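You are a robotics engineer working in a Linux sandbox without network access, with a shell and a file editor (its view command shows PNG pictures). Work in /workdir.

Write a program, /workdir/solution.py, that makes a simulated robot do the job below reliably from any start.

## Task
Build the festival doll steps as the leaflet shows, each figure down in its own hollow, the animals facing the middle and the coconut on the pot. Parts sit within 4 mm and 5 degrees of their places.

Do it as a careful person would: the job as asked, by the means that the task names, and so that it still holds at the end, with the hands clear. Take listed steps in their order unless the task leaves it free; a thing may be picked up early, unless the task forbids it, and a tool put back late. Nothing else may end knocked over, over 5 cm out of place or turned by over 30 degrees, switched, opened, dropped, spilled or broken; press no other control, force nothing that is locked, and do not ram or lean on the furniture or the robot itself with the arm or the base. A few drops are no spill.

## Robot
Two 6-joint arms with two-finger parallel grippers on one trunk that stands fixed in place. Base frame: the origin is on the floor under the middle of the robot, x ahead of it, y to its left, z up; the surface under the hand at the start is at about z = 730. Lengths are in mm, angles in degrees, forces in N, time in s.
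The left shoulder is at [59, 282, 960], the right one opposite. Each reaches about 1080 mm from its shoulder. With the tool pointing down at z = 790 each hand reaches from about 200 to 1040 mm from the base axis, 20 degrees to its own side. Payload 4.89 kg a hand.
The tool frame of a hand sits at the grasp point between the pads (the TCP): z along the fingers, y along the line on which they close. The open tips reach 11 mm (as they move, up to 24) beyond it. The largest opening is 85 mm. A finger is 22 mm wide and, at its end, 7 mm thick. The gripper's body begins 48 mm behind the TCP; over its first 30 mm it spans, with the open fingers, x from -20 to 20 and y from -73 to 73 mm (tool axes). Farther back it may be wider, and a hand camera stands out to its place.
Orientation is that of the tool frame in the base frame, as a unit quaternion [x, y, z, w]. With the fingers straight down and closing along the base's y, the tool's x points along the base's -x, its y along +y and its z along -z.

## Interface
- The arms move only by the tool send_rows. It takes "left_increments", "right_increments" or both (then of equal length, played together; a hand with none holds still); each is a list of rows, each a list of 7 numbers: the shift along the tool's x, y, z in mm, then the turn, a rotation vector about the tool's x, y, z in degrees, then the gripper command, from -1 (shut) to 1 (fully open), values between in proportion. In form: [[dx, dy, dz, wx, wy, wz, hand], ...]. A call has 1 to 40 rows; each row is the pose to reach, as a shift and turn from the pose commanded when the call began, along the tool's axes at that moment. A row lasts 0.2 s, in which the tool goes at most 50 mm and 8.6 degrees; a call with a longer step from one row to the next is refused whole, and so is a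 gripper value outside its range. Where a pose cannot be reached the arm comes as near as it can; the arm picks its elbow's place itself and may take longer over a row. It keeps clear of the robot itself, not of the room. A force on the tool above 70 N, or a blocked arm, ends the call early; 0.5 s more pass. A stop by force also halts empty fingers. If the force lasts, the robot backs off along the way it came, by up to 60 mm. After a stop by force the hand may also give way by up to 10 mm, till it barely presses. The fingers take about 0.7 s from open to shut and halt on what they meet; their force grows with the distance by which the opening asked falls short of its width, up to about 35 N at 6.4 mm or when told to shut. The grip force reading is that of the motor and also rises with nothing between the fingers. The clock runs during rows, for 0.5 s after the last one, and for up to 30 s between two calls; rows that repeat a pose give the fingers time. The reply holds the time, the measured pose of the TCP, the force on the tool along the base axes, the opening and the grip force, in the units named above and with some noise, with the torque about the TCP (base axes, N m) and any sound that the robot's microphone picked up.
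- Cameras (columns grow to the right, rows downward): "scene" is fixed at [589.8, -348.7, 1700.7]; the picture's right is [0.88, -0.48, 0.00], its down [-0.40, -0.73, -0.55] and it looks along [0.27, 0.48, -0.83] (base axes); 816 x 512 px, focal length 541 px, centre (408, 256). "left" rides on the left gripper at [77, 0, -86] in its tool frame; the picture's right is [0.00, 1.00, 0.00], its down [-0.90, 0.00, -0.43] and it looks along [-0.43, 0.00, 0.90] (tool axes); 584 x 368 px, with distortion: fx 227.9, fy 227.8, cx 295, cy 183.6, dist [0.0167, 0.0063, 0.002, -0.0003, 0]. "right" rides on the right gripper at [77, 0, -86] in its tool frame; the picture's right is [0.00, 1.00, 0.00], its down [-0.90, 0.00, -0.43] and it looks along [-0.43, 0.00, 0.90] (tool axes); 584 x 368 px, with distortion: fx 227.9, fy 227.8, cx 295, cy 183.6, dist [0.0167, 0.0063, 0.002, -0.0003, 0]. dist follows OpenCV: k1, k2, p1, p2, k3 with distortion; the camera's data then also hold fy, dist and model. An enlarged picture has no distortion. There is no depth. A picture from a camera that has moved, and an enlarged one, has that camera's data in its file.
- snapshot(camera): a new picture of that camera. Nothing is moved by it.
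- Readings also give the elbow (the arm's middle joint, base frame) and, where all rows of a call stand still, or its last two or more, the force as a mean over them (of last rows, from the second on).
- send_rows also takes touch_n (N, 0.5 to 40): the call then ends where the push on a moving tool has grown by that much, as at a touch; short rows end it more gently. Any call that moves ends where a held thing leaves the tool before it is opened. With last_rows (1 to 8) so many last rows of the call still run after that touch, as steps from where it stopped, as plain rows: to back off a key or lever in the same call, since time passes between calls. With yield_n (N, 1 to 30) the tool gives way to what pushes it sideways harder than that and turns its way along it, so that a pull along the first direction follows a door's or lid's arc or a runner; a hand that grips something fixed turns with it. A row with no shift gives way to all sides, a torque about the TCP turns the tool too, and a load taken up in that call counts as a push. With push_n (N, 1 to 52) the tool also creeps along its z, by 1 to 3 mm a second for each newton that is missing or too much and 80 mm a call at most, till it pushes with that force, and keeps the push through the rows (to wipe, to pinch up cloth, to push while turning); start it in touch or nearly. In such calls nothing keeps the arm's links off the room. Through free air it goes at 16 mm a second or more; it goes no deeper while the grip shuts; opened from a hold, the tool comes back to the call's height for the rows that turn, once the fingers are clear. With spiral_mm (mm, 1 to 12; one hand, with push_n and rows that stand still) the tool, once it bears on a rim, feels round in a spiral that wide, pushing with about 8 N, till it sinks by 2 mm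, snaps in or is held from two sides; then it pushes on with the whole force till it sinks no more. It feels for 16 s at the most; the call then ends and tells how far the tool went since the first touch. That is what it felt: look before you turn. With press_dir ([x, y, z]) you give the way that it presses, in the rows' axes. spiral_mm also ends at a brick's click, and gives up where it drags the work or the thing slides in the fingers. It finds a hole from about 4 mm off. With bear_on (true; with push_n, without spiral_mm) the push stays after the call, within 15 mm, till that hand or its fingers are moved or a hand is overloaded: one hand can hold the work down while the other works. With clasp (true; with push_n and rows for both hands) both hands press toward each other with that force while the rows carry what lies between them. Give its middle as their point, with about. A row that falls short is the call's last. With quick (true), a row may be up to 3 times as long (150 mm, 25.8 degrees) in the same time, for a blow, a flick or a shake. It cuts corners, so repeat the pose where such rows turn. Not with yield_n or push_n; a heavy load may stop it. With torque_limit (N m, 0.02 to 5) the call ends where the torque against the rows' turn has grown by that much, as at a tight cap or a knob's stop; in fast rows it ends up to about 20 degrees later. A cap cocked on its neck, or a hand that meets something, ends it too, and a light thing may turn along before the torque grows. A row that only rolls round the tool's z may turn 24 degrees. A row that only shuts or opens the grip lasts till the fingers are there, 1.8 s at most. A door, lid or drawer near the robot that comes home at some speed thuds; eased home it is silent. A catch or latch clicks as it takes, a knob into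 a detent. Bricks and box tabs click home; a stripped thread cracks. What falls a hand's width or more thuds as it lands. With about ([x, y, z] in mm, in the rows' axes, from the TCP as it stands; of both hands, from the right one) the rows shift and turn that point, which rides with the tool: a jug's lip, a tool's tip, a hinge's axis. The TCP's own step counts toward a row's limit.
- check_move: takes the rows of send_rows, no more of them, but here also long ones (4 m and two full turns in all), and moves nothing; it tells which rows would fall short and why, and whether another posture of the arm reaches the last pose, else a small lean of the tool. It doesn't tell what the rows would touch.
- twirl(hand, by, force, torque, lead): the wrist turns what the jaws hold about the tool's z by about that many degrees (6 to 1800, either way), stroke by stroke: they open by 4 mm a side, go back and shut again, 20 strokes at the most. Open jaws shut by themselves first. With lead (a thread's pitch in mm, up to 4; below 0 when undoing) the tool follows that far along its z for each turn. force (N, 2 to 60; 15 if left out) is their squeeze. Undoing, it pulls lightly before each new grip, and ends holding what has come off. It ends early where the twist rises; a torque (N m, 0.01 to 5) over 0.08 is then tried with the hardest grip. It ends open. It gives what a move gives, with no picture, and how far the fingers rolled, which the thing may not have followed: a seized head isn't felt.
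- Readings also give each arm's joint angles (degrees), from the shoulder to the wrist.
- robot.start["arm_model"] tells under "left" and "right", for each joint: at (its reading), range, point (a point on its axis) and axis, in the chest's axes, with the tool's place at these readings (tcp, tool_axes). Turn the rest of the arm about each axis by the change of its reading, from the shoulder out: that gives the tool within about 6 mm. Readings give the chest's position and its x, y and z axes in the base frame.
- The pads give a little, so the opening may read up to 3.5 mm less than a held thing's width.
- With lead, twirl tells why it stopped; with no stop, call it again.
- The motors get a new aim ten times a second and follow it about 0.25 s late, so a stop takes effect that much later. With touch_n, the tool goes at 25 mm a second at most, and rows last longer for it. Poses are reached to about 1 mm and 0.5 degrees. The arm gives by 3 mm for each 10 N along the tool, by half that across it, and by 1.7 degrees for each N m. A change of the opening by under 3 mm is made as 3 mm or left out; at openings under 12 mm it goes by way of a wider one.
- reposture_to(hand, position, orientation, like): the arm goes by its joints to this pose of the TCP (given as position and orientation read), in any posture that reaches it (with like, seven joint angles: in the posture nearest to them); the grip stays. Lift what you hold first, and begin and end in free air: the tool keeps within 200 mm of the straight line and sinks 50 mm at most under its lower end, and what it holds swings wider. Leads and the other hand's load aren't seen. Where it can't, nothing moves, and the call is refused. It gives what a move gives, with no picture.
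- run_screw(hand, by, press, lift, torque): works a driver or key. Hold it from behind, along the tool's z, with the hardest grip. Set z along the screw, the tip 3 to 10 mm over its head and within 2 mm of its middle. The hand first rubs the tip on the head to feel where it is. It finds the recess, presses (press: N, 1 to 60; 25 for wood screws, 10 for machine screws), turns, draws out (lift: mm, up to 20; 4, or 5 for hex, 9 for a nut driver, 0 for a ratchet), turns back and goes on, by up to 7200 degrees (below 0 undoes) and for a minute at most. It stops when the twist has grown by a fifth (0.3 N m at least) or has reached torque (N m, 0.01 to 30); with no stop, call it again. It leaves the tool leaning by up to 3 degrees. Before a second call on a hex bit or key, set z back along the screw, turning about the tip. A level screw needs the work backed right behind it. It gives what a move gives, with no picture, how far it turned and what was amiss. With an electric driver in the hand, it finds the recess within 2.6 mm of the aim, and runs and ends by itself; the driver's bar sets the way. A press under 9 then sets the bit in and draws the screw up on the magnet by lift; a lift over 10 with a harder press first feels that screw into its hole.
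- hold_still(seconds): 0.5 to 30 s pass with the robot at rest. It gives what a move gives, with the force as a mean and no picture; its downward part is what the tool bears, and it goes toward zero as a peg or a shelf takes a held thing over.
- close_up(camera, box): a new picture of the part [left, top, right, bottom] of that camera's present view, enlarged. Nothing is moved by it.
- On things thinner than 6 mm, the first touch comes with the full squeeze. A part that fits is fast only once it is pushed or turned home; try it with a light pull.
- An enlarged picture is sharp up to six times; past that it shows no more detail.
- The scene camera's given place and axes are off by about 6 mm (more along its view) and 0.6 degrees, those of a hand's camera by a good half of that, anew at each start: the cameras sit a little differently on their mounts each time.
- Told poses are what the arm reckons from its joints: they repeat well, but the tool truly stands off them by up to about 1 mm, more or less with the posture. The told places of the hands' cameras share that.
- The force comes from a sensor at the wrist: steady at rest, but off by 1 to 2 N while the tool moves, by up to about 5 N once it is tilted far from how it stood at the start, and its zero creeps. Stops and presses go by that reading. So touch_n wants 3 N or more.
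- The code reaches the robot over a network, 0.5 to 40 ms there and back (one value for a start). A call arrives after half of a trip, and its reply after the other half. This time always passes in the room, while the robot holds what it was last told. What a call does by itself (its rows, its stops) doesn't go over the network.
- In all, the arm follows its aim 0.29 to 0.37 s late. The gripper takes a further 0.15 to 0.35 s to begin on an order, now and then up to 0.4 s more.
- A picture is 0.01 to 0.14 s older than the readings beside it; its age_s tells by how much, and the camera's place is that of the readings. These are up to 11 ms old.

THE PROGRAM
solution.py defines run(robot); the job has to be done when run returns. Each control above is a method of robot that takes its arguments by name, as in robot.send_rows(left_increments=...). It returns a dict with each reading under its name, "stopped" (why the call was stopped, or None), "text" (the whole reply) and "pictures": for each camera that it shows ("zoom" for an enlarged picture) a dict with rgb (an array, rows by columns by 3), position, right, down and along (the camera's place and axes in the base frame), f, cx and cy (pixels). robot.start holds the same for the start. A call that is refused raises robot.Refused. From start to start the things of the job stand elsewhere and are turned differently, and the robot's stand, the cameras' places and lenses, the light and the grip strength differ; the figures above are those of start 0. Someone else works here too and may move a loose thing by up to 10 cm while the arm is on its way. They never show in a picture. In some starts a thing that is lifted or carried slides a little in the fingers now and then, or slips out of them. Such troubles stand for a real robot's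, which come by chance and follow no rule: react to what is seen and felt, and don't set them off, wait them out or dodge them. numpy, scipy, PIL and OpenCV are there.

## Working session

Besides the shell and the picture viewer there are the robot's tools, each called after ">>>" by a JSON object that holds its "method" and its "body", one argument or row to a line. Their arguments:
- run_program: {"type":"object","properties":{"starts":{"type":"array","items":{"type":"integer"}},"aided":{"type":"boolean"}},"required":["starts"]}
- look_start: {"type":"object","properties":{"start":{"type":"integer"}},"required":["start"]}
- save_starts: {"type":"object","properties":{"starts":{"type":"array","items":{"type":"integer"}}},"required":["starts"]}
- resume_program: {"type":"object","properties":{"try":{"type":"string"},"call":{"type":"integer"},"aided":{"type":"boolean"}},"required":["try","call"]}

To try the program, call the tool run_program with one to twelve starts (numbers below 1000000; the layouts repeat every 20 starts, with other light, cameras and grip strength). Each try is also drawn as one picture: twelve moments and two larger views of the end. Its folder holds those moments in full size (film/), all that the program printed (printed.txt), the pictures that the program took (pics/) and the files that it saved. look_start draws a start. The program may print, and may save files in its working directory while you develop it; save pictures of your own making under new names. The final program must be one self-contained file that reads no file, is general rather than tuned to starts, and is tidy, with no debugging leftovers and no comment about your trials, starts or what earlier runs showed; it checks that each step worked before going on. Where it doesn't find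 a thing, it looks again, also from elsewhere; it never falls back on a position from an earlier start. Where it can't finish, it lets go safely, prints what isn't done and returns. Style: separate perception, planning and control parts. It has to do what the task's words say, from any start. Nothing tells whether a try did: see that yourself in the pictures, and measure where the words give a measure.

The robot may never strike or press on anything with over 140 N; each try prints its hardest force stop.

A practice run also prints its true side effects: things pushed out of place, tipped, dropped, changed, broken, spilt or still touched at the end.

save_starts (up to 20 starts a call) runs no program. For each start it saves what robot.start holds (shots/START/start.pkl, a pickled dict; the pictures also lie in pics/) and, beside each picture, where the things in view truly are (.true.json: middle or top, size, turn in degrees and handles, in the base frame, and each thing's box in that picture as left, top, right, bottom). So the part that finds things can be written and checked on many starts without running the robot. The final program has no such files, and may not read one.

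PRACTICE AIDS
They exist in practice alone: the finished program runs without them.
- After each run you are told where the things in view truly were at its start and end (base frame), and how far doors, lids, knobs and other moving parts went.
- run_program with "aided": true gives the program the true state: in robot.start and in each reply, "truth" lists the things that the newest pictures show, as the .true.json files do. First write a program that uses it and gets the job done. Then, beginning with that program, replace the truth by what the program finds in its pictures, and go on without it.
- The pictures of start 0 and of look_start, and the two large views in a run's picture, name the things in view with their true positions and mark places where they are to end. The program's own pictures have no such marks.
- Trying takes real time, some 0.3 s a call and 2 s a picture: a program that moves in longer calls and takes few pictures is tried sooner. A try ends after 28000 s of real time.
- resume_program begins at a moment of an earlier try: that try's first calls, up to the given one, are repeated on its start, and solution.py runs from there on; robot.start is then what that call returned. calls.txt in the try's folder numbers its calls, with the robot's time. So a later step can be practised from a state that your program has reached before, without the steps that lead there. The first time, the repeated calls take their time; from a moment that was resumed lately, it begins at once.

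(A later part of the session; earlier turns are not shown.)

```bash
cd /workdir; cat src/h_job.py; cat dev/hook.py; cat dev/dl.py; cat dev/ed.py; cat dev/mk.sh
```

```text
# =============================================================================
# The job
# =============================================================================

PARKED = {"left": shift(480, 520, 1030) @ TOOL_DOWN, "right": shift(480, -440, 1030) @ TOOL_DOWN}
WORK_AREA = {"left": np.array([830.0, 400.0, TABLE_Z]), "right": np.array([830.0, -80.0, TABLE_Z])}
STATIONS = ((0, 5), (50, 15), (-50, 20), (10, 30, 180))


class Builder:
    def __init__(self, robot):
        self.world = World()
        self.hands = {name: Hand(robot, name) for name in ("left", "right")}
        self.eyes = Perception(robot, self.hands, self.world)
        self.planner = Planner(self.hands, self.world)

    # ---- getting about -------------------------------------------------------

    def go(self, hand, target):
        """Moves a hand through free air, parking the other one if it is in the way."""
        if max(apart(hand.pose, target)) < 1:
            return
        route, other = self.planner.route(hand, target), self.planner.other(hand)
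        if route is None and not other.load and apart(other.pose, PARKED[other.name])[0] > 10:
            if (aside := self.planner.route(other, PARKED[other.name])) is not None:
                other.travel(aside)
                route = self.planner.route(hand, target)
        if route is None:
            raise Trouble(f"the {hand.name} arm has no free way")
        hand.travel(route)

    def face(self, hand, target, distance, azimuth, tilt, roll=0):
        """Brings a hand's camera to look at the target, as nearly as it can from this side of its shoulder."""
        toward = target - hand.arm.shoulder
        azimuth += np.degrees(np.arctan2(toward[1], toward[0]))
        wishes = [(distance + farther, azimuth + aside, tilt + more, roll)
                  for aside in (0, -20, 20) for farther in (0, 50, 100) for more in (0, 8, 16, 28)]
        pose = self.planner.viewpoint(hand, target, wishes)
        if pose is None:
            return False
        hand.opening = FULL_OPENING
        try:
            self.go(hand, pose)
        except Trouble:
            return False
        return True

    # ---- learning where things are -------------------------------------------

    def find(self, kinds, hand, area, distance, tiles=1, least=1, fallen=False):
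        """Looks at an area from more and more sides until all things of these kinds are found."""
        views = []
        for station in STATIONS:
            if self.face(hand, area[0], distance, *station):
                views.append(self.eyes.look_over(hand.name, area, tiles))
            if len(views) >= least:
                self.eyes.discover(kinds, sum(views[-2:], []), area, fallen)
                if not self.world.missing(kinds):
                    return True
        return False

    def find_first(self, kinds, *how):
        if not self.find(kinds, *how):
            raise Trouble("not found: " + ", ".join(kind.name for kind in self.world.missing(kinds)))

    def calibrate(self, hand):
        base = self.world.base
        for stations in (((300, 0, 18, -110), (290, 0, 32, -15), (300, 25, 25, 70), (300, 0, 25, 150)),
                         ((330, 20, 25, 120), (330, -20, 25, 40), (330, 0, 35, -50), (330, 0, 20, -130))):
            views = [self.eyes.look(hand.name, base.corners(15)) for station in stations if self.face(hand, base.middle, *station)]
            if len(views) > 2 and self.eyes.calibrate(hand.name, views):
                return
        raise Trouble(f"the {hand.name} camera could not be calibrated")

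    def survey(self):
        left, right = self.hands.values()
        self.find_first([BASE], left, (WORK_AREA["left"] - 150 * Y, 150 * X, 200 * Y), 430)
        for hand, kind in ((left, BOARD_TRAY), (right, FIGURE_TRAY)):
            self.calibrate(hand)
            middle = WORK_AREA[hand.name] + (120 * Y if hand is left else 0)
            self.find_first([kind], hand, (middle, 200 * X, 200 * Y), 450)
            tray = self.world.all(kind)[0]
            if hand is left:
                self.eyes.discover([LEAFLET], [self.eyes.look("scene")], (middle + 300 * X, 130 * X, 250 * Y))
            area = tray.middle + 20 * Z, 175 * tray.pose[:3, 0], 155 * tray.pose[:3, 1]
            self.find_first(KEPT_ON[kind], hand, area, 340, 1 if hand is left else 2, 2)
        boards = [thing for thing in self.world.things if thing.kind.blocks is not None]
        self.world.fixtures += [(blocks_shape(8), board.pose @ turn(Z, board.kind.blocks)) for board in boards]
        self.world.unexplored = []

    def find_again(self, thing):
        """Searches where a thing was last, then farther around."""
        world, middle = self.world, np.r_[thing.middle[:2], TRAY_Z + 20]
        world.forget(thing)
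        hands = sorted((hand for hand in self.hands.values() if not hand.load), key=lambda hand: np.linalg.norm(hand.arm.shoulder - middle))
        size = thing.kind.shape.radius
        for hand, reach, distance in ((hands[0], 125, 260 + size), (hands[-1], 260, 400 + size)):
            if self.find([thing.kind], hand, (middle, reach * X, reach * Y), distance, 2 if thing.kind.is_figure else 1, 2, True):
                return
        raise Trouble(f"the {thing.kind.name} could not be found again")

    # ---- taking and leaving --------------------------------------------------

    def reach_for(self, hand, thing, grasp):
        """Looks at a thing from just behind the grasp, moves in and shuts the fingers on it."""
        self.planner.failed.add((hand, thing, grasp))
        hand.opening = self.planner.opening_for(hand, thing, grasp)
        back = shift(0, 0, -grasp.back)
        self.go(hand, thing.pose @ grasp.pose @ back)
        if abs(hand.width - hand.opening) > 3:
            hand.set_opening(hand.opening)
        if not self.eyes.locate(thing, [self.eyes.look(hand.name, thing.corners(8))]):
            raise Lost(thing, "is not where it was")
        target = thing.pose @ grasp.pose
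        if not hand.slide((target @ shift(0, 0, 4 - grasp.back), 5), (target, 5), touch_n=6) or not hand.close_on(thing, grasp):
            hand.set_opening(grasp.width + 14)
            hand.slide((hand.aim @ back, 12))
            raise Trouble(f"the {thing.kind.name} was not gripped")
        self.planner.failed.discard((hand, thing, grasp))

    def pick(self, hand, thing, grasp):
        self.reach_for(hand, thing, grasp)
        hand.slide((shift(0, 0, LIFT) @ hand.aim, 8))

    def hand_over(self, giver, pose, grasp):
        thing = giver.load
        self.go(giver, pose @ giver.grasp.pose)
        self.reach_for(self.planner.other(giver), thing, grasp)
        giver.let_go(2 * RELEASE_GAP)

    def set_down(self, hand, pose):
        self.go(hand, shift(0, 0, LIFT) @ pose @ hand.grasp.pose)
        hand.slide((shift(0, 0, 8) @ pose @ hand.grasp.pose, 5), (shift(0, 0, -6) @ pose @ hand.grasp.pose, 2), touch_n=3)
        hand.let_go()

    def draw_base_near(self):
        """Slides the base toward the robot if the arch could not be put on it otherwise."""
        pull = self.planner.base_shift()
        if pull.any():
            base, hand = self.world.base, self.hands["left"]
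            grasps = grasps_of(BASE)
            self.reach_for(hand, base, grasps[np.argmin(self.planner.take_costs(hand, base, grasps))])
            hand.slide((shift(*pull) @ hand.aim, 5))
            hand.let_go()

    # ---- building ------------------------------------------------------------

    def measure(self, hand, place, watched):
        """Looks at the held thing and at its place, with the other hand's camera too if it is watching."""
        thing = hand.load
        seat = Thing(thing.kind, self.world.nearest_seat(place, thing.pose))
        points = np.vstack([thing.corners(8), seat.corners(30)])
        views = [self.eyes.look(hand.name, points)]
        if watched:
            views.append(self.eyes.look(self.planner.other(hand).name, points))
        held, stand = self.eyes.measure(hand, place, views)
        if not stand:
            raise Trouble("the stand is not where it was")
        if not held:
            raise Trouble(f"the {thing.kind.name} is not in the hand as it was")

    def put(self, hand, place, seat):
        """Lowers the held thing into its place and checks that it sits there."""
        thing, kind = hand.load, place.kind
        hover = shift(*hover_shift(kind, self.world.base.pose))
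        self.go(hand, hover @ seat @ hand.grasp.pose)
        watched = not kind.is_figure and self.face(self.planner.other(hand), self.world.base.middle + 70 * Z, 440, 5, 35)
        for _ in range(4):
            self.measure(hand, place, watched)
            seated = self.world.nearest_seat(place, thing.pose) @ hand.grasp.pose
            above, rim, below = (shift(0, 0, height) @ seated for height in (kind.entry + 7, kind.entry + 2, -3))
            hand.slide((above, 5), (rim, 2), (below, 2), touch_n=4 if kind.is_figure else 9)
            if hand.pose[2, 3] - seated[2, 3] < 1.8:
                break
            hand.slide((above, 8), (hover @ seated, 8), rest=2)
        else:
            raise Trouble(f"the {kind.name} does not go into its place")
        hand.let_go()
        place.thing = thing
        if not self.eyes.is_seated(place, [self.eyes.look(hand.name, thing.corners(25))]):
            raise Lost(thing, "does not sit right")

    def advance(self, place):
        """Takes the next step toward filling a place."""
        hand = next((hand for hand in self.hands.values() if hand.load), None)
        if hand is None:
            choice = self.planner.choose_pick(place, self.world.loose(place.kind))
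            if choice is None:
                raise Trouble(f"no {place.kind.name} can be taken")
            return self.pick(*choice)
        seat, cost = self.planner.choose_seat(hand, place)
        regrasp = cost > 25 and self.planner.choose_regrasp(hand, hand.load, hand.grasp, self.planner.onward_costs(place, hand.load))
        if regrasp:
            return self.set_down(hand, regrasp[0]) if regrasp[1] is None else self.hand_over(hand, *regrasp)
        if seat is None:
            raise Trouble(f"the {place.kind.name} cannot be brought to its place")
        return self.put(hand, place, seat)

    def fill(self, place):
        troubles = 0
        for _ in range(20):
            if place.thing or troubles > 3:
                return
            try:
                self.advance(place)
            except Trouble as trouble:
                troubles += 1
                print(f"{place.name}: {trouble}")
                if isinstance(trouble, Lost):
                    self.find_again(trouble.thing)

    def build(self):
        self.survey()
        self.draw_base_near()
        for place in self.world.places:
            if not place.thing:
                self.fill(place)
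            if not place.thing:
                raise Trouble(f"the {place.name} could not be put in place")
        for hand in self.hands.values():
            self.go(hand, PARKED[hand.name])


def run(robot):
    builder = Builder(robot)
    try:
        builder.build()
    except (Trouble, robot.Refused) as trouble:
        print(f"Stopped: {trouble}")
    missing = [place.name for place in builder.world.places if not place.thing]
    print("Not done: " + ", ".join(missing) if missing else "The doll steps are built.")


# ---------------- DEV HOOK ----------------
import time as _t, pickle as _pk, os as _os, traceback as _tb
_os.makedirs('ov', exist_ok=True)
_S = dict(t=0.0, n=0, calls=0, pend=[], truth=[], b=None, depth=0)
_LOG = open('log.txt', 'w')
def _log(*a):
    _LOG.write(f"{_S['t']:6.1f} c{_S['calls']:<4d}" + ' ' * _S['depth'] + ' '.join(str(x) for x in a) + '\n'); _LOG.flush()
def _p(T): return '(%.1f %.1f %.1f y%.1f l%.1f)' % (*T[:3, 3], heading(T), lean(T))
def _d(a, b): return '[' + ' '.join('%.1f' % v for v in np.r_[b[:3, 3] - a[:3, 3], untwist(b @ inverse(a))[3:]]) + ']'
def _flush():
    for n, v in _S['pend']:
        im = np.clip(v.rgb[..., ::-1] * (230 / np.percentile(v.rgb.max(2), 97)), 0, 255).astype('u1').copy()
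        items = _S['b'].world.parts()
        for k, (s, T) in enumerate(items):
            u = v.project(carry(T, s.corners))
            if (u.max(0) < 0).any() or (u.min(0) > v.size).any(): continue
            i, _ = s.seen_edges(carry(inverse(T), v.eye)); P = carry(T, s.edge_points[i])
            P = P[v.shows(P, items[:k] + items[k + 1:])]
            for u in v.project(P): cv2.circle(im, tuple(int(x) for x in (u * 16)), 18, (255, 0, 255), -1, cv2.LINE_AA, 4)
        cv2.putText(im, f'{n} {v.camera} {v.tag}', (3, 14), 0, 0.5, (0, 255, 255), 1, cv2.LINE_AA)
        cv2.imwrite(f'ov/{n:03d}.jpg', im)
    _S['pend'] = []
class _R:
    def __init__(s, r): s.r, s.start, s.Refused = r, r.start, r.Refused
    def __getattr__(s, name):
        def call(**kw):
            if name != 'close_up' and not _S.get('keep'): _flush()
            _S['calls'] += 1
            try: r = getattr(s.r, name)(**kw)
            except s.Refused as e: _log('REFUSED', name, e); raise
            _S['t'] = r.get('time', _S['t']); _S['truth'] = r.get('truth') or _S['truth']
            if r.get('stopped') and 'as much as was asked' not in r['stopped']: _log('STOPPED', r['stopped'])
            for line in r['text'].split('\n'):
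                if any(w in line.lower() for w in ('sound', 'thud', 'click', 'heard')): _log('TEXT', line[:200])
            _S['last'] = r
            return r
        return call
def _state():
    b = _S['b']; W = b.world
    return dict(things=[(t.kind.name, t.pose.copy()) for t in W.things], places=[W.things.index(p.thing) if p.thing in W.things else None for p in W.places],
                corr=dict(b.eyes.corrections), blocks=[p for _, p in W.fixtures[1:]], calls=_S['calls'],
                hands={n: (h.pose, h.joints, h.width, h.opening, W.things.index(h.load) if h.load else None, h.grasp and (h.grasp.pose, h.grasp.width, h.grasp.back, h.grasp.cost)) for n, h in b.hands.items()})
def _wrap(cls, name, before=None, after=None, nest=False):
    f = getattr(cls, name, None)
    if f is None: return
    def g(*a, **k):
        x = before(*a, **k) if before else None
        _S['depth'] += nest
        try: r = f(*a, **k)
        except Trouble as e:
            if nest: _log('TROUBLE', name, e)
            raise
        finally: _S['depth'] -= nest
        if after: after(r, x, *a, **k)
        return r
    setattr(cls, name, g)
def _look(v, x, s, camera, *a, **k):
    _S['n'] += 1; v.tag = _S.get('tag', ''); _S['pend'].append((_S['n'], v)); _log('look', _S['n'], camera, 'f%.0f' % v.focal)
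    _pk.dump(dict(rgb=v.rgb.astype('u1'), told=v.told, f=v.focal, c=v.centre, camera=camera, state=_state()), open(f"ov/{_S['n']:03d}.pkl", 'wb'))
def _true(t):
    m = t.middle; c = [x for x in _S['truth'] if t.kind.name in x['name'] and np.linalg.norm(np.array(x['centre']) - m) < 25]
    return 'true' + str((np.array(c[0]['centre']) - m).round(1)) + 'y%s' % c[0].get('yaw') if c else ''
def _fill(s, place):
    _S['tag'] = place.name; _log('==== FILL', place.name, 'cpu%.0f' % _t.process_time()); _pk.dump(_state(), open(f"ov/state_{_S['calls']:04d}.pkl", 'wb'))
def _tool(T): z = T[:3, 2]; return '(%.0f %.0f %.0f t%.0f a%.0f)' % (*T[:3, 3], np.degrees(np.arccos(min(1, -z[2]))), np.degrees(np.arctan2(z[1], z[0])))
_wrap(Perception, 'look', after=_look)
_wrap(Perception, 'match', after=lambda r, x, s, kind, *a, **k: _S.update(m0=_S.get('m'), m=r and round(r, 2)))
_wrap(Perception, 'calibrate', after=lambda r, x, s, c, v: _log('calib', c, r, untwist(s.corrections[c]).round(2), _p(s.world.base.pose)))
def _disc(r, x, s, kinds, v, *a):
    for t in s.world.things[x:]: _log('discover', t.kind.name, _p(t.pose), '%.2f' % (s.match(t, v) or 0), _true(t))
    if s.world.missing(kinds): _log('MISSING', [k.name for k in s.world.missing(kinds)])
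_wrap(Perception, 'discover', lambda s, *a: len(s.world.things), _disc)
_wrap(Perception, 'locate', lambda s, t, *a, **k: t.pose, lambda r, x, s, t, *a, **k: _log('locate', t.kind.name, r, _S.get('m'), _d(x, t.pose), _p(t.pose), _true(t)))
_wrap(Perception, 'measure', lambda s, h, p, *a, **k: (h.load.pose, s.world.seat(p)), lambda r, x, s, h, p, *a, **k: _log('measure', [int(v) for v in r], _S.get('m0'), _S.get('m'), 'held', _d(x[0], h.load.pose), 'seat', _d(x[1], s.world.seat(p)), 'off', _d(s.world.nearest_seat(p, h.load.pose), h.load.pose)))
_wrap(Perception, 'is_seated', lambda s, p, *a, **k: (p.thing, s.world.seat(p)), lambda r, x, s, p, *a, **k: _log('seated', p.name, r, _S.get('m'), 'seat', _d(x[1], s.world.seat(p)), 'off', _d(s.world.nearest_seat(p, x[0].pose), x[0].pose), _true(x[0])))
_wrap(Hand, 'close_on', after=lambda r, x, h, t, g: _log('close', r, 'w%.1f/%.1f' % (h.width, g.width), _S['last'][h.name + '_contact_force']))
_wrap(Hand, 'travel', after=lambda r, x, h, c: _log('travel', h.name, len(c), _tool(h.pose), 'e%.0f' % h.joints[2], 'err%.1f' % apart(h.arm.tool(c[-1])[0], h.pose)[0]))
_wrap(Hand, 'slide', after=lambda r, x, h, *a, **k: _log('slide', h.name, r, k or '', 'err', _d(a[-1][0], h.pose), 'F', _S['last'][h.name + '_contact_force'], 'w%.1f' % h.width))
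_wrap(Builder, 'fill', _fill, nest=True)
_wrap(Builder, 'reach_for', lambda s, h, t, g: _log('reach', h.name, t.kind.name, _tool(t.pose @ g.pose), 'w', g.width), nest=True)
for _n in ('put', 'hand_over', 'set_down', 'find_again', 'draw_base_near', 'survey', 'inspect', 'recover'):
    _wrap(Builder, _n, (lambda n: lambda *a, **k: _log(n))(_n), nest=True)
_init = Builder.__init__
def _binit(s, r): _init(s, r); _S['b'] = s
Builder.__init__ = _binit
_run = run
def run(robot):
    w0 = _t.time()
    try: _run(_R(robot))
    except Exception: _log(_tb.format_exc()); print(_tb.format_exc()[-600:])
    _flush(); _pk.dump(_state(), open('ov/state_end.pkl', 'wb'))
    print('sim %.0f cpu %.0f wall %.0f calls %d pics %d' % (_S['t'], _t.process_time(), _t.time() - w0, _S['calls'], _S['n']))
import glob,pickle,time,sys,os
for f in sorted(glob.glob('src/*.py')):
    if f[4]<=os.environ.get('UPTO','z'): exec(compile(open(f).read(),f,'exec'))
sys.path.insert(0,'dev'); from mont import mont
np.set_printoptions(suppress=True,linewidth=200,precision=2)
STARTS=[0,1,3,5,8,10,15,18]
def data(s): return pickle.load(open(sorted(glob.glob(f'runs/0[01][09]_start{s}/data.pkl'))[-1],'rb'))
def camof(k): return 'scene' if k.startswith('scene') else 'right' if k in('wideR','figs','figs0','figs1','figsB') or k.startswith('cr') else 'left'
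def mkview(D,k,C=None):
    p=D[k]; c=camof(k); parts=[]
    for h,q in zip(('left','right'),p['q']):
        A=Arm(h); parts.append((gripper(85,h!=c),A.tool(q)[0]))
        if h!=c: parts.append((A.solids(q),np.eye(4)))
    return View(c,p,(C or {}).get(c,np.eye(4)),parts)
def draw(v,items,z=1,others=()):
    im=cv2.resize(np.clip(v.rgb[...,::-1]*(230/np.percentile(v.rgb.max(2),97)),0,255).astype('u1'),None,fx=z,fy=z,interpolation=cv2.INTER_CUBIC)
    for k,(s,T) in enumerate(items):
        i,_=s.seen_edges(carry(inverse(T),v.eye)); P=carry(T,s.edge_points[i]); P=P[v.shows(P,[x for j,x in enumerate(items) if j!=k]+list(others))]
        for u in (v.project(P)+.5)*z: im[int(u[1]),int(u[0])]=(255,0,255); im[int(u[1]),int(u[0])-1]=(255,255,255)
    return im
SH={}
def shp(n):
    if n not in SH: SH[n]=tray_shape(270) if n=='trayL' else tray_shape(300) if n=='trayR' else globals()[n+'_shape']()
    return SH[n]
def layout(tr):
    g=lambda n:sorted([x for x in tr if n in x['name']],key=lambda x:x['centre'][0])
    P=lambda t,z,d=90:shift(*t['centre'][:2],z)@turn(Z,t['yaw']+d)
    L=[('base',P(g('base')[0],730))]+[('tread',P(t,738)) for t in g('tread')]+[('side',P(t,738,0)) for t in g('side')]+[('apron',P(g('apron')[0],738)),('arch',P(g('arch')[0],738))]
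    t=g('tread'); a=np.array(t[2]['centre'])-t[0]['centre']; F=shift(*t[2]['centre'][:2],730)@turn(Z,t[2]['yaw']+90); L.append(('trayL',F@shift(-11.5,-2,0)))
    A=L[7][1]; L.append(('trayR',A@shift(-140.5,0,-8)))
    for x,row in((-265,'elephant drum lamp pot coconut'),(-180,'parrot - cow lamp elephant'),(-90.5,'basket tower parrot cow -')):
        for y,n in zip((120,60,0,-60,-120),row.split()):
            if n!='-': L.append((n,A@shift(x,y,0)@turn(Z,180 if n=='elephant' else 30 if n=='basket' else 0)))
    return L
KN={k.name:k for k in globals().values() if isinstance(k,Kind)} if False else {k.name:k for k in list(globals().values()) if type(k).__name__=='Kind'}
class FR:
    class Refused(Exception): pass
    def __init__(s): s.start=pickle.load(open('shots/0/start.pkl','rb'))
def restore(st):
    b=Builder(FR()); W=b.world; W.unexplored=[]
    W.things=[Thing(KN[n],T.copy()) for n,T in st['things']]
    for p,i in zip(W.places,st['places']): p.thing=None if i is None else W.things[i]
    W.fixtures+= [(blocks_shape(8),T) for T in st['blocks']]; b.eyes.corrections=dict(st['corr'])
    for n,(T,q,w,o,l,g) in st['hands'].items():
        h=b.hands[n]; h.pose=h.aim=T; h.joints=q; h.width=w; h.opening=o; h.load=None if l is None else W.things[l]; h.grasp=g and Grasp(*g)
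    return b
def rv(run,n,corr=None):
    d=pickle.load(open(f'{run}/ov/{n:03d}.pkl','rb')); st=d['state']; c=d['camera']; T=d['told']
    parts=[(gripper(round(h[2])+1,k!=c),h[0]) for k,h in st['hands'].items()]+[(Arm(k).solids(h[1]),np.eye(4)) for k,h in st['hands'].items() if k!=c]
    v=View(c,dict(rgb=d['rgb'],right=T[:3,0],down=T[:3,1],along=T[:3,2],position=T[:3,3],f=d['f'],cx=d['c'][0]+.5,cy=d['c'][1]+.5),(corr or st['corr'])[c],parts); v.state=st
    return v
def looks(run): return [(int(l.split()[3]),l.split()[4]) for l in open(run+'/log.txt') if ' look ' in l]
def endstate(run): return pickle.load(open(run+'/ov/state_end.pkl','rb'))
def sub(f,a,b):
    import glob
    f=glob.glob(f'src/{f}*')[0]; s=open(f).read(); assert s.count(a)==1,(f,a,s.count(a)); open(f,'w').write(s.replace(a,b))
#!/bin/sh
cd /workdir; cat src/*.py > solution.py; [ "$1" = final ] || cat dev/hook.py >> solution.py; python3 -c "exec(open('solution.py').read())"
```

```bash
cd /workdir; cat runs/013_start17/log.txt | cut -c1-220 | sed -n 1,220p
```

```text
   0.0 c0   survey
   2.3 c1    travel left 2 (735 271 1040 t5 a-11) e77 err0.9
   2.3 c2    look 1 left f344
   2.3 c2    discover base (839.0 219.7 730.4 y-0.5 l0.1) 0.86 true[ 1.   0.3 -0.4]y-90.0
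   9.6 c3    travel left 2 (783 210 928 t18 a-15) e87 err0.4
   9.6 c4    look 2 left f324
  13.6 c5    travel left 2 (687 248 918 t32 a-15) e116 err0.4
  13.6 c6    look 3 left f452
  16.9 c7    travel left 2 (718 237 953 t25 a10) e102 err0.6
  16.9 c8    look 4 left f338
  21.2 c9    travel left 2 (780 248 926 t25 a-15) e95 err0.6
  21.2 c10   look 5 left f296
  21.2 c10   calib left True [-0.23 -0.2  -0.78 -0.07  0.09 -0.18] (839.3 219.9 730.8 y-0.3 l0.1)
  28.5 c12   travel left 2 (726 506 1059 t5 a6) e79 err0.7
  28.5 c13   look 6 left f320
  28.5 c13   discover tray of boards (817.1 501.4 730.0 y-1.9 l0.1) 0.38 
  28.5 c14   look 7 scene f450
  28.5 c14   discover leaflet (1090.9 475.0 728.5 y5.2 l0.3) 0.72 
  35.8 c15   travel left 2 (759 495 983 t5 a4) e80 err0.6
  35.8 c16   look 8 left f304
  38.8 c17   travel left 2 (762 421 969 t15 a56) e85 err0.4
  38.8 c18   look 9 left f312
  38.8 c18   discover tread (755.0 503.6 738.0 y178.1 l0.2) 0.88 true[-0.  -0.6 -0.5]y-92.0
  38.8 c18   discover tread (829.4 501.1 737.8 y-1.9 l0.3) 0.86 true[-0.3 -0.1 -0.3]y-92.0
  38.8 c18   discover tread (680.9 506.0 738.3 y178.1 l0.3) 0.84 true[ 0.1 -1.  -0.8]y-92.0
  38.8 c18   discover side (918.6 498.2 737.0 y-91.9 l0.1) 0.67 true[-0.6 -0.1  1.2]y-92.0
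  38.8 c18   discover side (957.0 496.7 737.3 y-92.2 l0.1) 0.70 true[-0.1  0.3  0.9]y-92.0
  38.8 c18   discover apron (880.0 499.4 736.8 y-1.9 l0.3) 0.55 true[-0.9  0.7  0.7]y-92.0
  52.8 c19   travel right 2 (813 169 928 t18 a40) e27 err0.4
  52.8 c20   look 10 right f298
  56.9 c21   travel right 2 (726 114 918 t32 a40) e78 err0.9
  56.9 c22   look 11 right f368
  60.2 c23   travel right 2 (754 133 953 t25 a65) e58 err0.3
  60.2 c24   look 12 right f384
  64.5 c25   travel right 2 (783 189 926 t25 a39) e45 err0.6
  64.5 c26   look 13 right f282
  64.5 c26   calib right True [ 1.08  0.15 -2.99 -0.19  0.11 -0.09] (840.9 218.5 731.4 y0.2 l0.2)
  70.4 c27   travel right 2 (734 -122 1059 t5 a25) e65 err0.9
  70.4 c28   look 14 right f308
  70.4 c28   discover tray of figures (800.0 -68.0 732.8 y85.1 l0.5) 0.33 
  74.7 c29   travel right 2 (747 -94 986 t5 a26) e68 err0.8
  74.7 c30   look 15 right f447
  74.7 c31   look 16 right f439
  74.7 c32   look 17 right f542
  74.7 c33   look 18 right f396
  78.7 c34   travel right 2 (776 -162 972 t15 a75) e72 err0.6
  78.7 c35   look 19 right f416
  78.7 c36   look 20 right f444
  78.7 c37   look 21 right f647
  78.7 c38   look 22 right f605
  78.7 c38   discover pot (683.8 -133.8 739.5 y-1.4 l0.3) 0.70 true[-1.9  1.9 -2. ]y-95.0
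  78.7 c38   discover lamp (768.4 -141.2 740.2 y5.4 l0.2) 0.67 
  78.7 c38   discover arch (953.5 -96.8 740.3 y-5.0 l0.2) 0.66 true[-1.3  0.8 -2.8]y-95.0
  78.7 c38   discover lamp (689.1 -74.1 740.0 y-0.9 l0.1) 0.63 
  78.7 c38   discover parrot (784.0 39.0 739.0 y-2.5 l0.8) 0.53 true[-1.1  1.2 -1.1]y-5.0
  78.7 c38   discover tower (868.9 -29.2 740.0 y85.3 l0.5) 0.52 true[-0.7  1.3 -2.5]y-95.0
  78.7 c38   discover parrot (863.5 -88.9 740.1 y-3.4 l0.9) 0.50 true[-1.5  1.2 -2.1]y-5.0
  78.7 c38   discover drum (694.4 -14.4 740.1 y4.2 l0.2) 0.48 true[-1.4  2.4 -2.2]y-95.0
  78.7 c38   discover basket (873.9 30.5 740.2 y25.0 l0.4) 0.42 
  78.7 c38   discover coconut (679.0 -193.7 740.2 y4.7 l0.1) 0.38 
  78.7 c38   discover cow (858.7 -149.0 739.4 y-4.8 l0.5) 0.37 
  78.7 c38   discover cow (773.9 -81.2 739.9 y-4.8 l0.7) 0.37 true[-0.5  1.6 -1.9]y-5.0
  78.7 c38   discover elephant (699.3 46.2 739.3 y176.7 l0.3) 0.34 true[-0.8  0.6 -1.4]y175.0
  78.7 c38   MISSING ['elephant']
 113.0 c39   travel right 2 (694 -20 962 t20 a-25) e78 err0.5
 113.0 c40   look 23 right f677
 113.0 c41   look 24 right f415
 113.0 c42   look 25 right f568
 113.0 c43   look 26 right f442
 113.0 c43   MISSING ['elephant']
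 126.7 c44   travel right 2 (732 -117 978 t30 a36) e96 err0.6
 126.7 c45   look 27 right f386
 126.7 c46   look 28 right f371
 126.7 c47   look 29 right f448
 126.7 c48   look 30 right f387
 126.7 c48   discover elephant (763.1 -201.7 738.8 y172.8 l0.5) 0.29 true[-1.4  2.6 -0.9]y175.0
 126.7 c48  draw_base_near
 126.7 c48  ==== FILL left side cpu90
 126.7 c48   reach left side (919 510 827 t10 a-92) w 8
 143.6 c49    travel left 3 (919 517 869 t10 a-92) e36 err0.3
 143.6 c50    look 31 left f266
 143.6 c50    locate side True 0.65 [-0.6 0.2 1.0 -0.0 -0.0 -0.0] (918.0 498.4 738.0 y-91.9 l0.1) true[-0.  -0.3  0.2]y-92.0
 146.5 c51    slide left True {'touch_n': 6} err [-0.1 0.7 0.3 0.1 0.1 0.1] F [0.7, -0.1, 0.2] w24.4
 148.0 c52    close True w8.0/8.0 [0.7, 0.0, 0.5]
 149.3 c53   slide left True  err [-0.0 0.7 0.1 0.3 0.1 0.0] F [0.4, -0.3, -0.8] w8.0
 149.3 c53   put
 154.4 c54    travel left 3 (853 328 851 t10 a-1) e73 err0.7
 161.5 c56    travel right 2 (664 46 1036 t35 a44) e91 err0.5
 161.5 c57    look 32 left f233
 161.5 c58    look 33 right f652
 161.5 c58    measure [1, 1] 0.62 0.68 held [0.2 1.0 0.7 0.4 0.1 0.4] seat [-1.0 1.2 -0.4 0.0 0.2 -0.6] off [1.1 10.9 25.4 0.4 0.1 0.8]
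 166.7 c59    slide left True {'touch_n': 9} err [1.0 0.9 3.0 -0.1 0.1 0.3] F [1.8, 0.0, 4.4] w8.0
 170.1 c61    slide left True {'rest': 1} err [-0.7 0.5 -0.0 -0.1 0.1 0.3] F [0.3, 0.2, -0.4] w14.5
 170.1 c62    look 34 left f242
 170.1 c62    seated left side True 0.67 seat [0.7 0.3 0.2 0.1 0.0 -0.2] off [-0.5 -0.2 -0.7 0.1 0.0 0.1] true[ 0.8  0.1 -0.3]y0.0
 170.1 c62  ==== FILL right side cpu95
 170.1 c62   reach left side (957 505 818 t0 a-160) w 8
 176.1 c63    travel left 4 (958 505 870 t0 a89) e19 err0.6
 176.1 c64    look 35 left f253
 176.1 c64    locate side True 0.63 [-0.1 0.8 0.9 0.2 -0.0 0.2] (956.9 497.5 738.2 y-92.0 l0.2) true[ 0.  -0.3  0. ]y-92.0
 179.3 c65    slide left True {'touch_n': 6} err [-0.2 0.1 1.0 0.0 -0.1 -0.1] F [0.0, 0.1, 0.7] w24.4
 180.8 c66    close True w8.0/8.0 [-0.1, 0.0, 1.0]
 182.1 c67   slide left True  err [-0.1 0.2 0.2 0.0 -0.1 -0.1] F [-0.1, -0.1, -0.7] w8.0
 182.1 c67   put
 189.4 c68    travel left 4 (855 134 842 t0 a116) e48 err0.9
 190.9 c69    travel right 2 (662 48 1036 t35 a44) e91 err0.8
 190.9 c70    look 36 left f233
 190.9 c71    look 37 right f483
 190.9 c71    measure [1, 1] 0.57 0.7 held [1.7 1.2 1.2 0.7 -1.2 -0.1] seat [1.2 -0.0 -0.1 -0.1 0.0 0.2] off [0.8 12.8 25.6 0.9 -1.1 -0.3]
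 196.1 c72    slide left True {'touch_n': 9} err [0.6 0.5 3.4 0.1 -0.7 0.1] F [-2.1, 0.8, 6.2] w8.0
 199.7 c74    slide left True {'rest': 1} err [-0.1 0.3 -0.2 -0.1 -0.1 0.1] F [0.0, -0.1, -0.2] w14.5
 199.7 c75    look 38 left f233
 199.7 c75    seated right side True 0.61 seat [0.4 0.3 0.1 -0.1 0.1 0.0] off [0.7 -0.3 -0.8 0.3 -0.7 -0.1] true[ 0.4 -0.  -0.1]y0.0
 199.7 c75  ==== FILL arch cpu99
 199.7 c75   reach right arch (947 -171 829 t20 a85) w 7
 203.9 c76    travel right 2 (945 -186 872 t20 a85) e28 err0.3
 203.9 c77    look 39 right f322
 203.9 c77    locate arch True 0.37 [-0.4 -0.1 -1.1 0.0 -0.1 0.0] (953.1 -96.9 739.2 y-4.9 l0.3) true[-0.8  0.9 -1.7]y-95.0
 207.1 c78    slide right True {'touch_n': 6} err [-0.3 0.5 -0.5 0.1 0.1 0.1] F [0.4, 0.1, 0.4] w22.9
 208.4 c79    close True w6.7/7.0 [0.0, -0.1, 0.8]
 209.7 c80   slide right True  err [-0.2 0.7 -0.0 -0.1 0.1 0.1] F [-0.5, 0.3, -1.0] w6.7
 209.7 c80   hand_over
 213.0 c81    travel right 3 (759 -134 930 t20 a90) e75 err0.7
 213.0 c81    reach left arch (760 31 916 t30 a-90) w 7
 217.8 c82     travel left 3 (760 55 957 t30 a-90) e72 err0.4
 217.8 c83     look 40 left f364
 217.8 c83     locate arch True 0.54 [-1.5 0.9 0.2 -0.0 -0.1 -0.0] (758.4 -59.0 842.4 y-0.1 l0.2) true[ 0.7  0.2 -0.9]y-90.0
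 220.9 c84     slide left True {'touch_n': 6} err [-0.3 0.1 0.0 0.1 0.1 -0.2] F [0.9, -0.4, -0.3] w23.1
 222.2 c85     close True w7.1/7.0 [1.4, -0.1, -0.2]
 225.4 c87    slide right True {'rest': 1} err [-0.3 0.5 0.2 0.1 0.0 0.1] F [-0.6, 0.5, -0.5] w17.2
 225.4 c87   put
 229.3 c88    travel left 3 (930 312 946 t31 a-90) e30 err0.7
 232.1 c89    travel right 2 (664 48 1036 t35 a44) e91 err0.4
 232.1 c90    look 41 left f234
 232.1 c91    look 42 right f594
 232.1 c91    measure [1, 1] 0.49 0.62 held [-1.2 5.0 -6.4 4.3 0.3 -0.2] seat [-0.6 -0.2 -0.6 0.2 -0.1 -0.0] off [-9.3 4.7 33.4 3.8 0.2 -0.1]
 239.1 c92    slide left True {'touch_n': 9} err [-0.0 0.2 3.5 0.2 -0.1 -0.2] F [0.3, -0.2, 5.2] w7.1
 243.4 c94    slide left True {'rest': 1} err [-0.5 -0.1 0.6 0.1 -0.0 -0.2] F [1.2, -0.2, -0.6] w14.5
 243.4 c95    look 43 left f302
 243.4 c95    seated arch True 0.39 seat [0.4 -0.1 -0.5 0.0 0.1 -0.2] off [-0.1 1.9 1.5 0.3 -0.3 0.1] true[ 0.2 -1.5 -2.7]y-90.0
 243.4 c95  ==== FILL apron cpu103
 243.4 c95   reach left apron (880 499 769 t0 a70) w 7
 251.3 c97    travel left 2 (880 500 806 t1 a75) e57 err1.1
 251.3 c98    look 44 left f251
 251.3 c98    locate apron True 0.64 [-1.1 0.1 -1.4 -0.1 -0.0 -0.1] (878.9 499.5 735.5 y-2.0 l0.3) true[0.1 0.6 2. ]y-92.0
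 254.1 c99    slide left True {'touch_n': 6} err [0.1 0.4 0.1 0.3 0.0 0.2] F [0.1, -0.4, 0.0] w19.1
 255.4 c100   close True w6.7/7.0 [0.2, -0.3, 0.2]
 256.7 c101  slide left True  err [0.3 0.7 0.1 0.3 0.0 0.2] F [0.4, -0.1, -0.4] w6.7
 256.7 c101  put
 261.7 c102   travel left 4 (779 222 823 t1 a135) e76 err0.3
 261.7 c103   look 45 left f234
 261.7 c104   look 46 right f595
 261.7 c104   measure [1, 1] 0.49 0.69 held [0.3 0.6 3.7 -0.2 -1.2 0.0] seat [-0.4 -1.5 1.2 -0.2 -0.1 0.0] off [-8.2 2.3 45.3 0.0 -0.8 -0.0]
 269.0 c105   slide left True {'touch_n': 9} err [0.2 0.5 2.7 0.3 -0.2 -0.0] F [-0.9, 0.3, 4.2] w6.7
 272.4 c107   slide left True {'rest': 1} err [-0.5 0.3 -0.0 0.3 -0.2 -0.0] F [0.0, 0.0, -0.1] w14.1
 272.4 c108   look 47 left f233
 272.4 c108   seated apron True 0.6 seat [0.3 0.3 -0.0 -0.0 -0.1 0.0] off [0.2 0.4 -1.1 0.9 -0.1 -0.1] true[ 0.1 -0.4 -0. ]y-90.0
 272.4 c108 ==== FILL low tread cpu107
 272.4 c108  reach left tread (680 476 768 t0 a-180) w 31.6
 277.7 c109   travel left 3 (680 476 804 t0 a-136) e102 err0.6
 277.7 c110   look 48 left f330
 277.7 c110   locate tread False 0.07 [0.0 0.0 0.0 0.0 0.0 0.0] (680.9 506.0 738.3 y178.1 l0.3) 
 277.7 c110   TROUBLE reach_for the tread is not where it was
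 277.7 c110  find_again
 280.5 c111   travel left 2 (607 496 1022 t5 a11) e103 err0.4
 280.5 c112   look 49 left f397
 283.5 c113   travel left 2 (618 405 1005 t15 a58) e107 err0.5
 283.5 c114   look 50 left f337
 283.5 c114   discover tread (690.0 533.8 750.5 y178.8 l179.7) 0.87 true[ 0.   0.2 -2. ]y-91.0
 283.5 c114  reach left tread (754 474 768 t0 a-176) w 31.6
 291.8 c115   travel left 2 (754 473 804 t0 a179) e88 err0.5
 291.8 c116   look 51 left f331
 291.8 c116   locate tread True 0.85 [0.2 0.0 0.6 0.1 -0.0 0.0] (755.2 503.6 738.6 y178.1 l0.2) true[-0.2 -0.6 -1.1]y-92.0
 294.4 c117   slide left True {'touch_n': 6} err [0.5 -0.2 -0.1 -0.0 0.1 0.1] F [0.1, 0.1, 0.1] w48.1
 296.6 c118   close True w31.5/31.6 [0.2, 0.1, 0.5]
 297.9 c119  slide left True  err [0.1 -0.4 0.4 -0.0 0.1 0.1] F [0.2, 0.0, -0.7] w31.5
 297.9 c119  put
 302.2 c120   travel left 4 (794 191 832 t1 a-64) e71 err1.1
 303.7 c121   travel right 2 (664 47 1036 t35 a44) e91 err0.6
 303.7 c122   look 52 left f248
 303.7 c123   look 53 right f592
 303.7 c123   measure [1, 1] 0.84 0.72 held [0.6 -0.2 0.5 -0.0 -0.2 -0.1] seat [-0.1 -0.1 -0.1 0.3 0.1 0.0] off [-7.7 0.4 22.8 -0.5 -0.5 -0.0]
 309.3 c124   slide left True {'touch_n': 9} err [-0.4 -0.3 2.3 -0.1 -0.2 -0.0] F [-0.2, 0.1, 3.0] w31.5
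 312.8 c126   slide left True {'rest': 1} err [-0.3 -0.1 0.6 -0.1 -0.2 -0.0] F [0.0, -0.1, -0.2] w37.2
 312.8 c127   look 54 left f266
 312.8 c127   seated low tread True 0.85 seat [0.2 0.1 -0.1 0.0 0.3 -0.0] off [-0.4 0.1 -0.6 -0.1 -0.5 -0.0] true[-0.5 -0.3 -1.8]y-90.0
 312.8 c127 ==== FILL middle tread cpu116
 312.8 c127  reach left tread (830 531 768 t0 a15) w 31.6
 317.6 c128   travel left 3 (830 531 804 t0 a-46) e70 err0.3
 317.6 c129   look 55 left f332
 317.6 c129   locate tread True 0.87 [-0.4 0.1 1.1 -0.1 0.4 -0.1] (829.0 501.2 738.9 y-2.0 l0.1) true[ 0.  -0.2 -1.4]y-92.0
 320.2 c130   slide left True {'touch_n': 6} err [-0.1 0.3 -0.3 0.2 0.0 -0.1] F [-0.2, -0.1, 0.4] w48.1
 322.4 c131   close True w31.5/31.6 [-0.3, -0.1, 0.9]
 323.7 c132  slide left True  err [-0.1 0.2 0.1 0.2 0.0 -0.1] F [0.4, 0.0, -0.6] w31.5
 323.7 c132  put
 328.3 c133   travel left 4 (845 250 871 t0 a116) e60 err0.5
 328.3 c134   look 56 left f247
 328.3 c135   look 57 right f679
 328.3 c135   measure [1, 1] 0.83 0.57 held [-0.2 0.8 -0.0 0.1 -0.1 -0.5] seat [-0.3 0.5 -0.3 -0.2 -0.0 -0.1] off [-9.2 0.3 21.9 0.1 -0.3 -0.4]
 334.1 c136   slide left True {'touch_n': 9} err [0.0 0.1 2.6 0.0 -0.1 -0.0] F [-1.5, 0.1, 4.2] w31.5
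 338.2 c138   slide left True {'rest': 1} err [-0.4 -0.0 0.4 0.0 -0.1 -0.0] F [-0.6, 0.3, -0.2] w37.2
 338.2 c139   look 58 left f264
 338.2 c139   seated middle tread True 0.87 seat [-0.0 0.1 -0.4 -0.1 -0.1 -0.0] off [0.0 0.2 -0.4 0.1 -0.1 0.0] true[ 0.1 -0.5 -1. ]y-90.0
 338.2 c139 ==== FILL top tread cpu120
```

```bash
cd /workdir; cat runs/013_start2/printed.txt; tail -3 runs/013_start2/calls.txt | cut -c1-300; nproc; cat /sys/fs/cgroup/memory.max 2>/dev/null; cat dev/t15.py; cat dev/t19.py
```

```text
36 76.1 s close_up
37 76.2 s close_up
38 76.2 s close_up
2
exec(open('dev/dl.py').read())
class R: 
    def __init__(s,k): s.start=pickle.load(open(f'shots/{k}/start.pkl','rb'))
def truth(s):
    import json; T={}
    for c in ('scene','left','right'):
        for t in json.load(open(f'shots/{s}/pics/000_{c}.true.json'))['things']: T[(t['name'],tuple(t['centre']))]=t
    return list(T.values())
KN={k.name:k for k in(BASE,SIDE,APRON,ARCH,TREAD,PARROT,ELEPHANT,COW,TOWER,DRUM,POT,LAMP,BASKET,COCONUT)}; KN['trayL']=BOARD_TRAY; KN['trayR']=FIGURE_TRAY
def mk(s):
    b=Builder(R(s)); W=b.world; W.unexplored=[]
    for n,T in layout(truth(s)):
        W.things.append(Thing(KN[n],T))
        if KN[n].blocks is not None: W.fixtures.append((blocks_shape(8),T@turn(Z,KN[n].blocks)))
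    return b
def tele(h,T): h.pose=h.aim=T; h.joints=h.arm.solve(T)[0][0]
def desc(T): z=T[:3,2]; return f't{np.degrees(np.arccos(-z[2])):.0f}'
def sim(s,verbose=True):
    b=mk(s); W,P=b.world,b.planner; out=[]
    for h in b.hands.values(): tele(h,PARKED[h.name])
    pull=P.base_shift(); W.move_stand(shift(*pull)); out.append(f'pull{np.linalg.norm(pull):.0f}')
    def go(h,T):
        t=time.time(); r=P.route(h,T)
        if r is None: o=P.other(h); (o.load or tele(o,PARKED[o.name])); r=P.route(h,T)
        tele(h,T)
        if h.load: h.load.pose=T@inverse(h.grasp.pose)
        return ('!NOROUTE' if r is None else str(len(r)))+(f'[{time.time()-t:.0f}s]' if time.time()-t>2 else '')
    for pl in W.places:
        t0=time.time(); txt=pl.name.replace(' ','_')+':'
        for k in range(6):
            h=next((h for h in b.hands.values() if h.load),None)
            if h is None:
                c=P.choose_pick(pl,W.loose(pl.kind))
                if c is None: txt+='!NOPICK'; break
                h,th,g=c; h.width=h.opening=P.opening_for(h,th,g); txt+=f'{h.name[0]}{desc(th.pose@g.pose)}c{P.take_costs(h,th,[g])[0]:.0f}r'+go(h,th.pose@g.pose@shift(0,0,-g.back))
                h.width=g.width; h.load,h.grasp=th,g; tele(h,shift(0,0,LIFT)@th.pose@g.pose); continue
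            seat,cost=P.choose_seat(h,pl); rg=cost>25 and P.choose_regrasp(h,h.load,h.grasp,P.onward_costs(pl,h.load)); th=h.load
            if rg and rg[1] is None:
                txt+='>SPOT'+go(h,shift(0,0,LIFT)@rg[0]@h.grasp.pose); th.pose=rg[0]; h.load=None; tele(h,rg[0]@h.grasp.pose@shift(0,0,-h.grasp.back))
            elif rg:
                txt+='>HO'+go(h,rg[0]@h.grasp.pose); o=P.other(h); o.width=o.opening=22; txt+=go(o,rg[0]@rg[1].pose@shift(0,0,-rg[1].back)); tele(o,rg[0]@rg[1].pose); o.load,o.grasp,o.width=th,rg[1],7; h.load=None; tele(h,h.pose@shift(0,0,-h.grasp.back))
            elif seat is None: txt+='!NOSEAT'; h.load=None; break
            else:
                txt+=f'>c{cost:.0f}r'+go(h,shift(*hover_shift(pl.kind,W.base.pose))@seat@h.grasp.pose); th.pose=seat; pl.thing=th; h.load=None; h.width=h.opening=h.grasp.width+8; tele(h,seat@h.grasp.pose@shift(0,0,-h.grasp.back)); break
        if not pl.thing: pl.thing=W.loose(pl.kind)[0]; pl.thing.pose=W.seat(pl)
        if verbose or '!' in txt or 'SPOT' in txt or 'HO' in txt or 's]' in txt: out.append(txt+(f'({time.time()-t0:.0f}s)' if verbose else ''))
    print(s,' '.join(out),flush=True)
if __name__=='__main__':
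    print(len(gripper_points(30)))
    for s in sys.argv[2:]: sim(int(s),sys.argv[1]=='v')
exec(open('dev/dl.py').read())
for k in KN.values():
    if k.pinches: print(k.name,[(-T[2,:3]).round(2).tolist() for T in k.rests][1:])
for s in(0,5,9,2):
    r=f'runs/011_start{s}'; L=looks(r); st=endstate(r); b=restore(st); W,E=b.world,b.eyes
    sc=[n for n,c in L if c=='scene'][0]
    W.things=[Thing(BASE,rv(r,sc).state['things'][0][1])]; W.places=leaflet_places()
    vs=[rv(r,6)]; t0=time.time()
    A=(WORK_AREA['left']+120*Y,130*X,150*Y); E.discover([BOARD_TRAY],vs,A); out=[(t.kind.name,t.pose,E.match(t,vs)) for t in W.things[1:]]
    vs=[rv(r,sc)]; E.discover([LEAFLET],vs,(A[0]+300*X,130*X,250*Y)); out+=[(t.kind.name,t.pose,E.match(t,vs)) for t in W.things[2:]]
    vs=[rv(r,sc+1),rv(r,sc+2)]; tr=W.things[1]; E.discover(KEPT_ON[BOARD_TRAY],vs,(tr.middle,175*tr.pose[:3,0],155*tr.pose[:3,1])); out+=[(t.kind.name,t.pose,E.match(t,vs)) for t in W.things[3:]]
    print(s,' | '.join(f'{n[:5]} {T[0,3]:.0f} {T[1,3]:.0f} {heading(T):.0f} m{m:.2f}' for n,T,m in out),round(time.time()-t0))
```

```bash
cd /workdir; grep -E "discover|MISSING|FILL|TROUBLE|reach|calib" runs/013_start0/log.txt | cut -c1-150; echo; grep -E "discover|MISSING|FILL|TROUBLE|reach|calib" runs/013_start13/log.txt | cut -c1-150
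```

```text
   2.0 c2    discover base (839.0 233.9 735.5 y3.2 l0.1) 0.74 true[-0.   0.1 -5.5]y-87.0
  20.9 c10   calib left True [ 0.5  -3.47  3.19 -0.09 -0.17  0.18] (838.4 233.1 731.2 y3.0 l0.2)
  28.3 c13   discover tray of boards (809.9 522.5 730.5 y2.2 l0.1) 0.40 
  28.3 c14   discover leaflet (1064.2 458.4 732.0 y11.2 l0.6) 0.64 
  39.2 c18   discover tread (822.3 523.3 738.1 y2.2 l0.6) 0.88 true[-0.3  0.7 -0.6]y-88.0
  39.2 c18   discover tread (748.1 520.4 738.0 y2.2 l0.1) 0.87 true[-0.1  0.6 -0.5]y-88.0
  39.2 c18   discover tread (674.0 517.4 738.5 y2.2 l0.1) 0.84 true[ 0.  -0.4 -1. ]y-88.0
  39.2 c18   discover side (912.0 526.8 737.5 y-87.6 l0.3) 0.63 true[-0.6  0.3  0.7]y-88.0
  39.2 c18   discover apron (873.3 525.3 736.4 y2.4 l0.4) 0.54 true[-1.3  0.8  1.1]y-88.0
  39.2 c18   discover side (950.0 527.9 737.5 y-87.8 l0.2) 0.62 true[-0.2  1.   0.8]y-88.0
  64.6 c26   calib right True [ 2.13  1.81  7.35 -0.33  0.1  -0.32] (840.3 234.9 731.5 y3.2 l0.2)
  70.6 c28   discover tray of figures (849.1 -86.6 731.0 y7.8 l0.1) 0.52 
  78.7 c38   discover pot (733.0 -162.9 738.8 y1.5 l0.1) 0.72 true[-2.  -1.1 -1.3]y-82.0
  78.7 c38   discover lamp (817.3 -151.4 739.4 y0.5 l0.1) 0.66 
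  78.7 c38   discover lamp (725.1 -103.4 739.0 y1.7 l0.2) 0.65 
  78.7 c38   discover arch (988.2 -67.6 739.8 y7.7 l0.6) 0.64 true[-1.7 -1.5 -2.4]y-82.0
  78.7 c38   discover drum (717.1 -43.9 739.4 y4.9 l0.3) 0.60 true[-2.1 -1.  -1.4]y-82.0
  78.7 c38   discover cow (809.4 -91.7 739.1 y8.0 l0.7) 0.58 true[-2.  -1.3 -1.1]y8.0
  78.7 c38   discover parrot (898.9 -79.3 739.1 y9.2 l0.8) 0.57 true[-2.8 -1.  -1.2]y8.0
  78.7 c38   discover parrot (793.0 27.8 738.4 y10.3 l0.6) 0.57 true[-2.1 -1.2 -0.4]y8.0
  78.7 c38   discover basket (882.6 39.8 739.4 y37.0 l0.7) 0.56 
  78.7 c38   discover cow (907.0 -139.1 739.1 y8.1 l0.9) 0.55 
  78.7 c38   discover tower (890.9 -19.7 739.0 y98.5 l0.9) 0.52 true[-2.5 -1.  -1.5]y-82.0
  78.7 c38   discover coconut (741.3 -222.4 739.4 y1.8 l0.2) 0.48 
  78.7 c38   discover elephant (708.7 16.1 738.7 y-170.8 l0.2) 0.42 true[-2.1 -1.9 -0.9]y-172.0
  78.7 c38   discover elephant (825.7 -211.1 738.6 y-173.3 l0.7) 0.38 true[-1.9 -0.5 -0.8]y-172.0
  78.7 c38  ==== FILL left side cpu74
  78.7 c38   reach left side (911 538 827 t10 a-86) w 8
 144.6 c55  ==== FILL right side cpu80
 144.6 c55   reach left side (950 536 818 t0 a-151) w 8
 175.3 c68  ==== FILL arch cpu85

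   2.0 c2    discover base (831.6 222.0 728.0 y-4.6 l0.2) 0.68 true[1.4 2.  2. ]y-94.0
  20.1 c10   calib left True [ 0.18  0.47 -1.44 -0.19  0.23 -0.25] (833.5 223.7 729.9 y-4.3 l0.2)
  27.4 c13   discover tray of boards (800.3 517.0 728.8 y1.3 l0.1) 0.39 
  27.4 c14   discover leaflet (1080.8 507.0 729.6 y8.2 l0.2) 0.63 
  38.9 c18   discover side (903.0 519.5 737.1 y-88.4 l1.1) 0.67 true[-0.7  0.6  1.1]y-89.0
  38.9 c18   discover tread (812.6 517.3 737.2 y1.3 l0.2) 0.65 true[-0.5 -0.3  0.3]y-89.0
  38.9 c18   discover tread (664.2 513.8 737.4 y-178.6 l0.2) 0.65 true[-0.2  0.2  0.1]y-89.0
  38.9 c18   discover tread (738.2 515.6 737.3 y-178.7 l0.4) 0.63 true[-0.3  0.4  0.2]y-89.0
  38.9 c18   discover side (940.0 520.0 736.7 y-89.1 l0.3) 0.60 true[-0.3  0.7  1.6]y-89.0
  38.9 c18   discover apron (863.1 518.5 736.5 y1.3 l0.3) 0.52 true[-1.1  0.5  1. ]y-89.0
  64.7 c26   calib right True [-2.1   2.92 -5.37 -0.5  -0.01 -0.09] (832.8 222.5 732.2 y-4.0 l0.3)
  70.7 c28   discover tray of figures (828.7 -86.2 731.4 y3.4 l0.1) 0.51 
  78.5 c38   discover lamp (791.8 -148.5 740.0 y0.7 l0.1) 0.73 
  78.5 c38   discover pot (706.7 -153.3 739.5 y0.4 l0.2) 0.69 true[ 0.3  1.4 -2. ]y-87.0
  78.5 c38   discover arch (968.4 -77.7 740.9 y3.4 l0.1) 0.66 true[-0.4  0.6 -3.4]y-87.0
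  78.5 c38   discover lamp (703.3 -93.3 739.5 y-1.1 l0.2) 0.64 
  78.5 c38   discover drum (699.6 -33.1 739.4 y-5.6 l0.1) 0.59 true[ 0.4  1.1 -1.5]y-87.0
  78.5 c38   discover basket (871.5 37.4 739.9 y33.0 l0.4) 0.55 
  78.5 c38   discover parrot (781.1 32.7 738.7 y5.6 l0.6) 0.55 true[-0.1  0.8 -0.7]y3.0
  78.5 c38   discover parrot (878.8 -82.8 739.9 y4.4 l0.6) 0.53 true[-0.6  1.2 -1.9]y3.0
  78.5 c38   discover tower (875.3 -22.6 739.7 y3.8 l0.6) 0.49 true[-0.   0.8 -2.2]y-87.0
  78.5 c38   discover cow (788.4 -88.1 739.5 y3.6 l0.4) 0.49 true[-0.1  1.1 -1.6]y3.0
  78.5 c38   discover cow (882.6 -142.9 739.5 y3.9 l0.9) 0.49 
  78.5 c38   discover elephant (696.0 27.6 739.0 y-174.4 l0.4) 0.46 true[ 0.6  0.4 -1.1]y-177.0
  78.5 c38   discover coconut (710.5 -213.5 740.2 y5.4 l0.0) 0.43 
  78.5 c38   discover elephant (795.5 -208.5 740.1 y-178.0 l0.5) 0.41 true[-0.8  1.4 -2.2]y-177.0
  78.5 c38  ==== FILL left side cpu82
  78.5 c38   reach left side (901 529 817 t10 a-82) w 8
 138.0 c51  ==== FILL right side cpu87
 138.0 c51   reach left side (940 528 817 t0 a-141) w 8
 166.5 c64  ==== FILL arch cpu91
 166.5 c64   reach left arch (963 8 833 t50 a-87) w 7
 182.3 c70    TROUBLE hand_over the left arm has no free way
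 182.3 c70    TROUBLE hand_over the left arm has no free way
 182.3 c70    TROUBLE hand_over the left arm has no free way
 182.3 c70    TROUBLE hand_over the left arm has no free way
```

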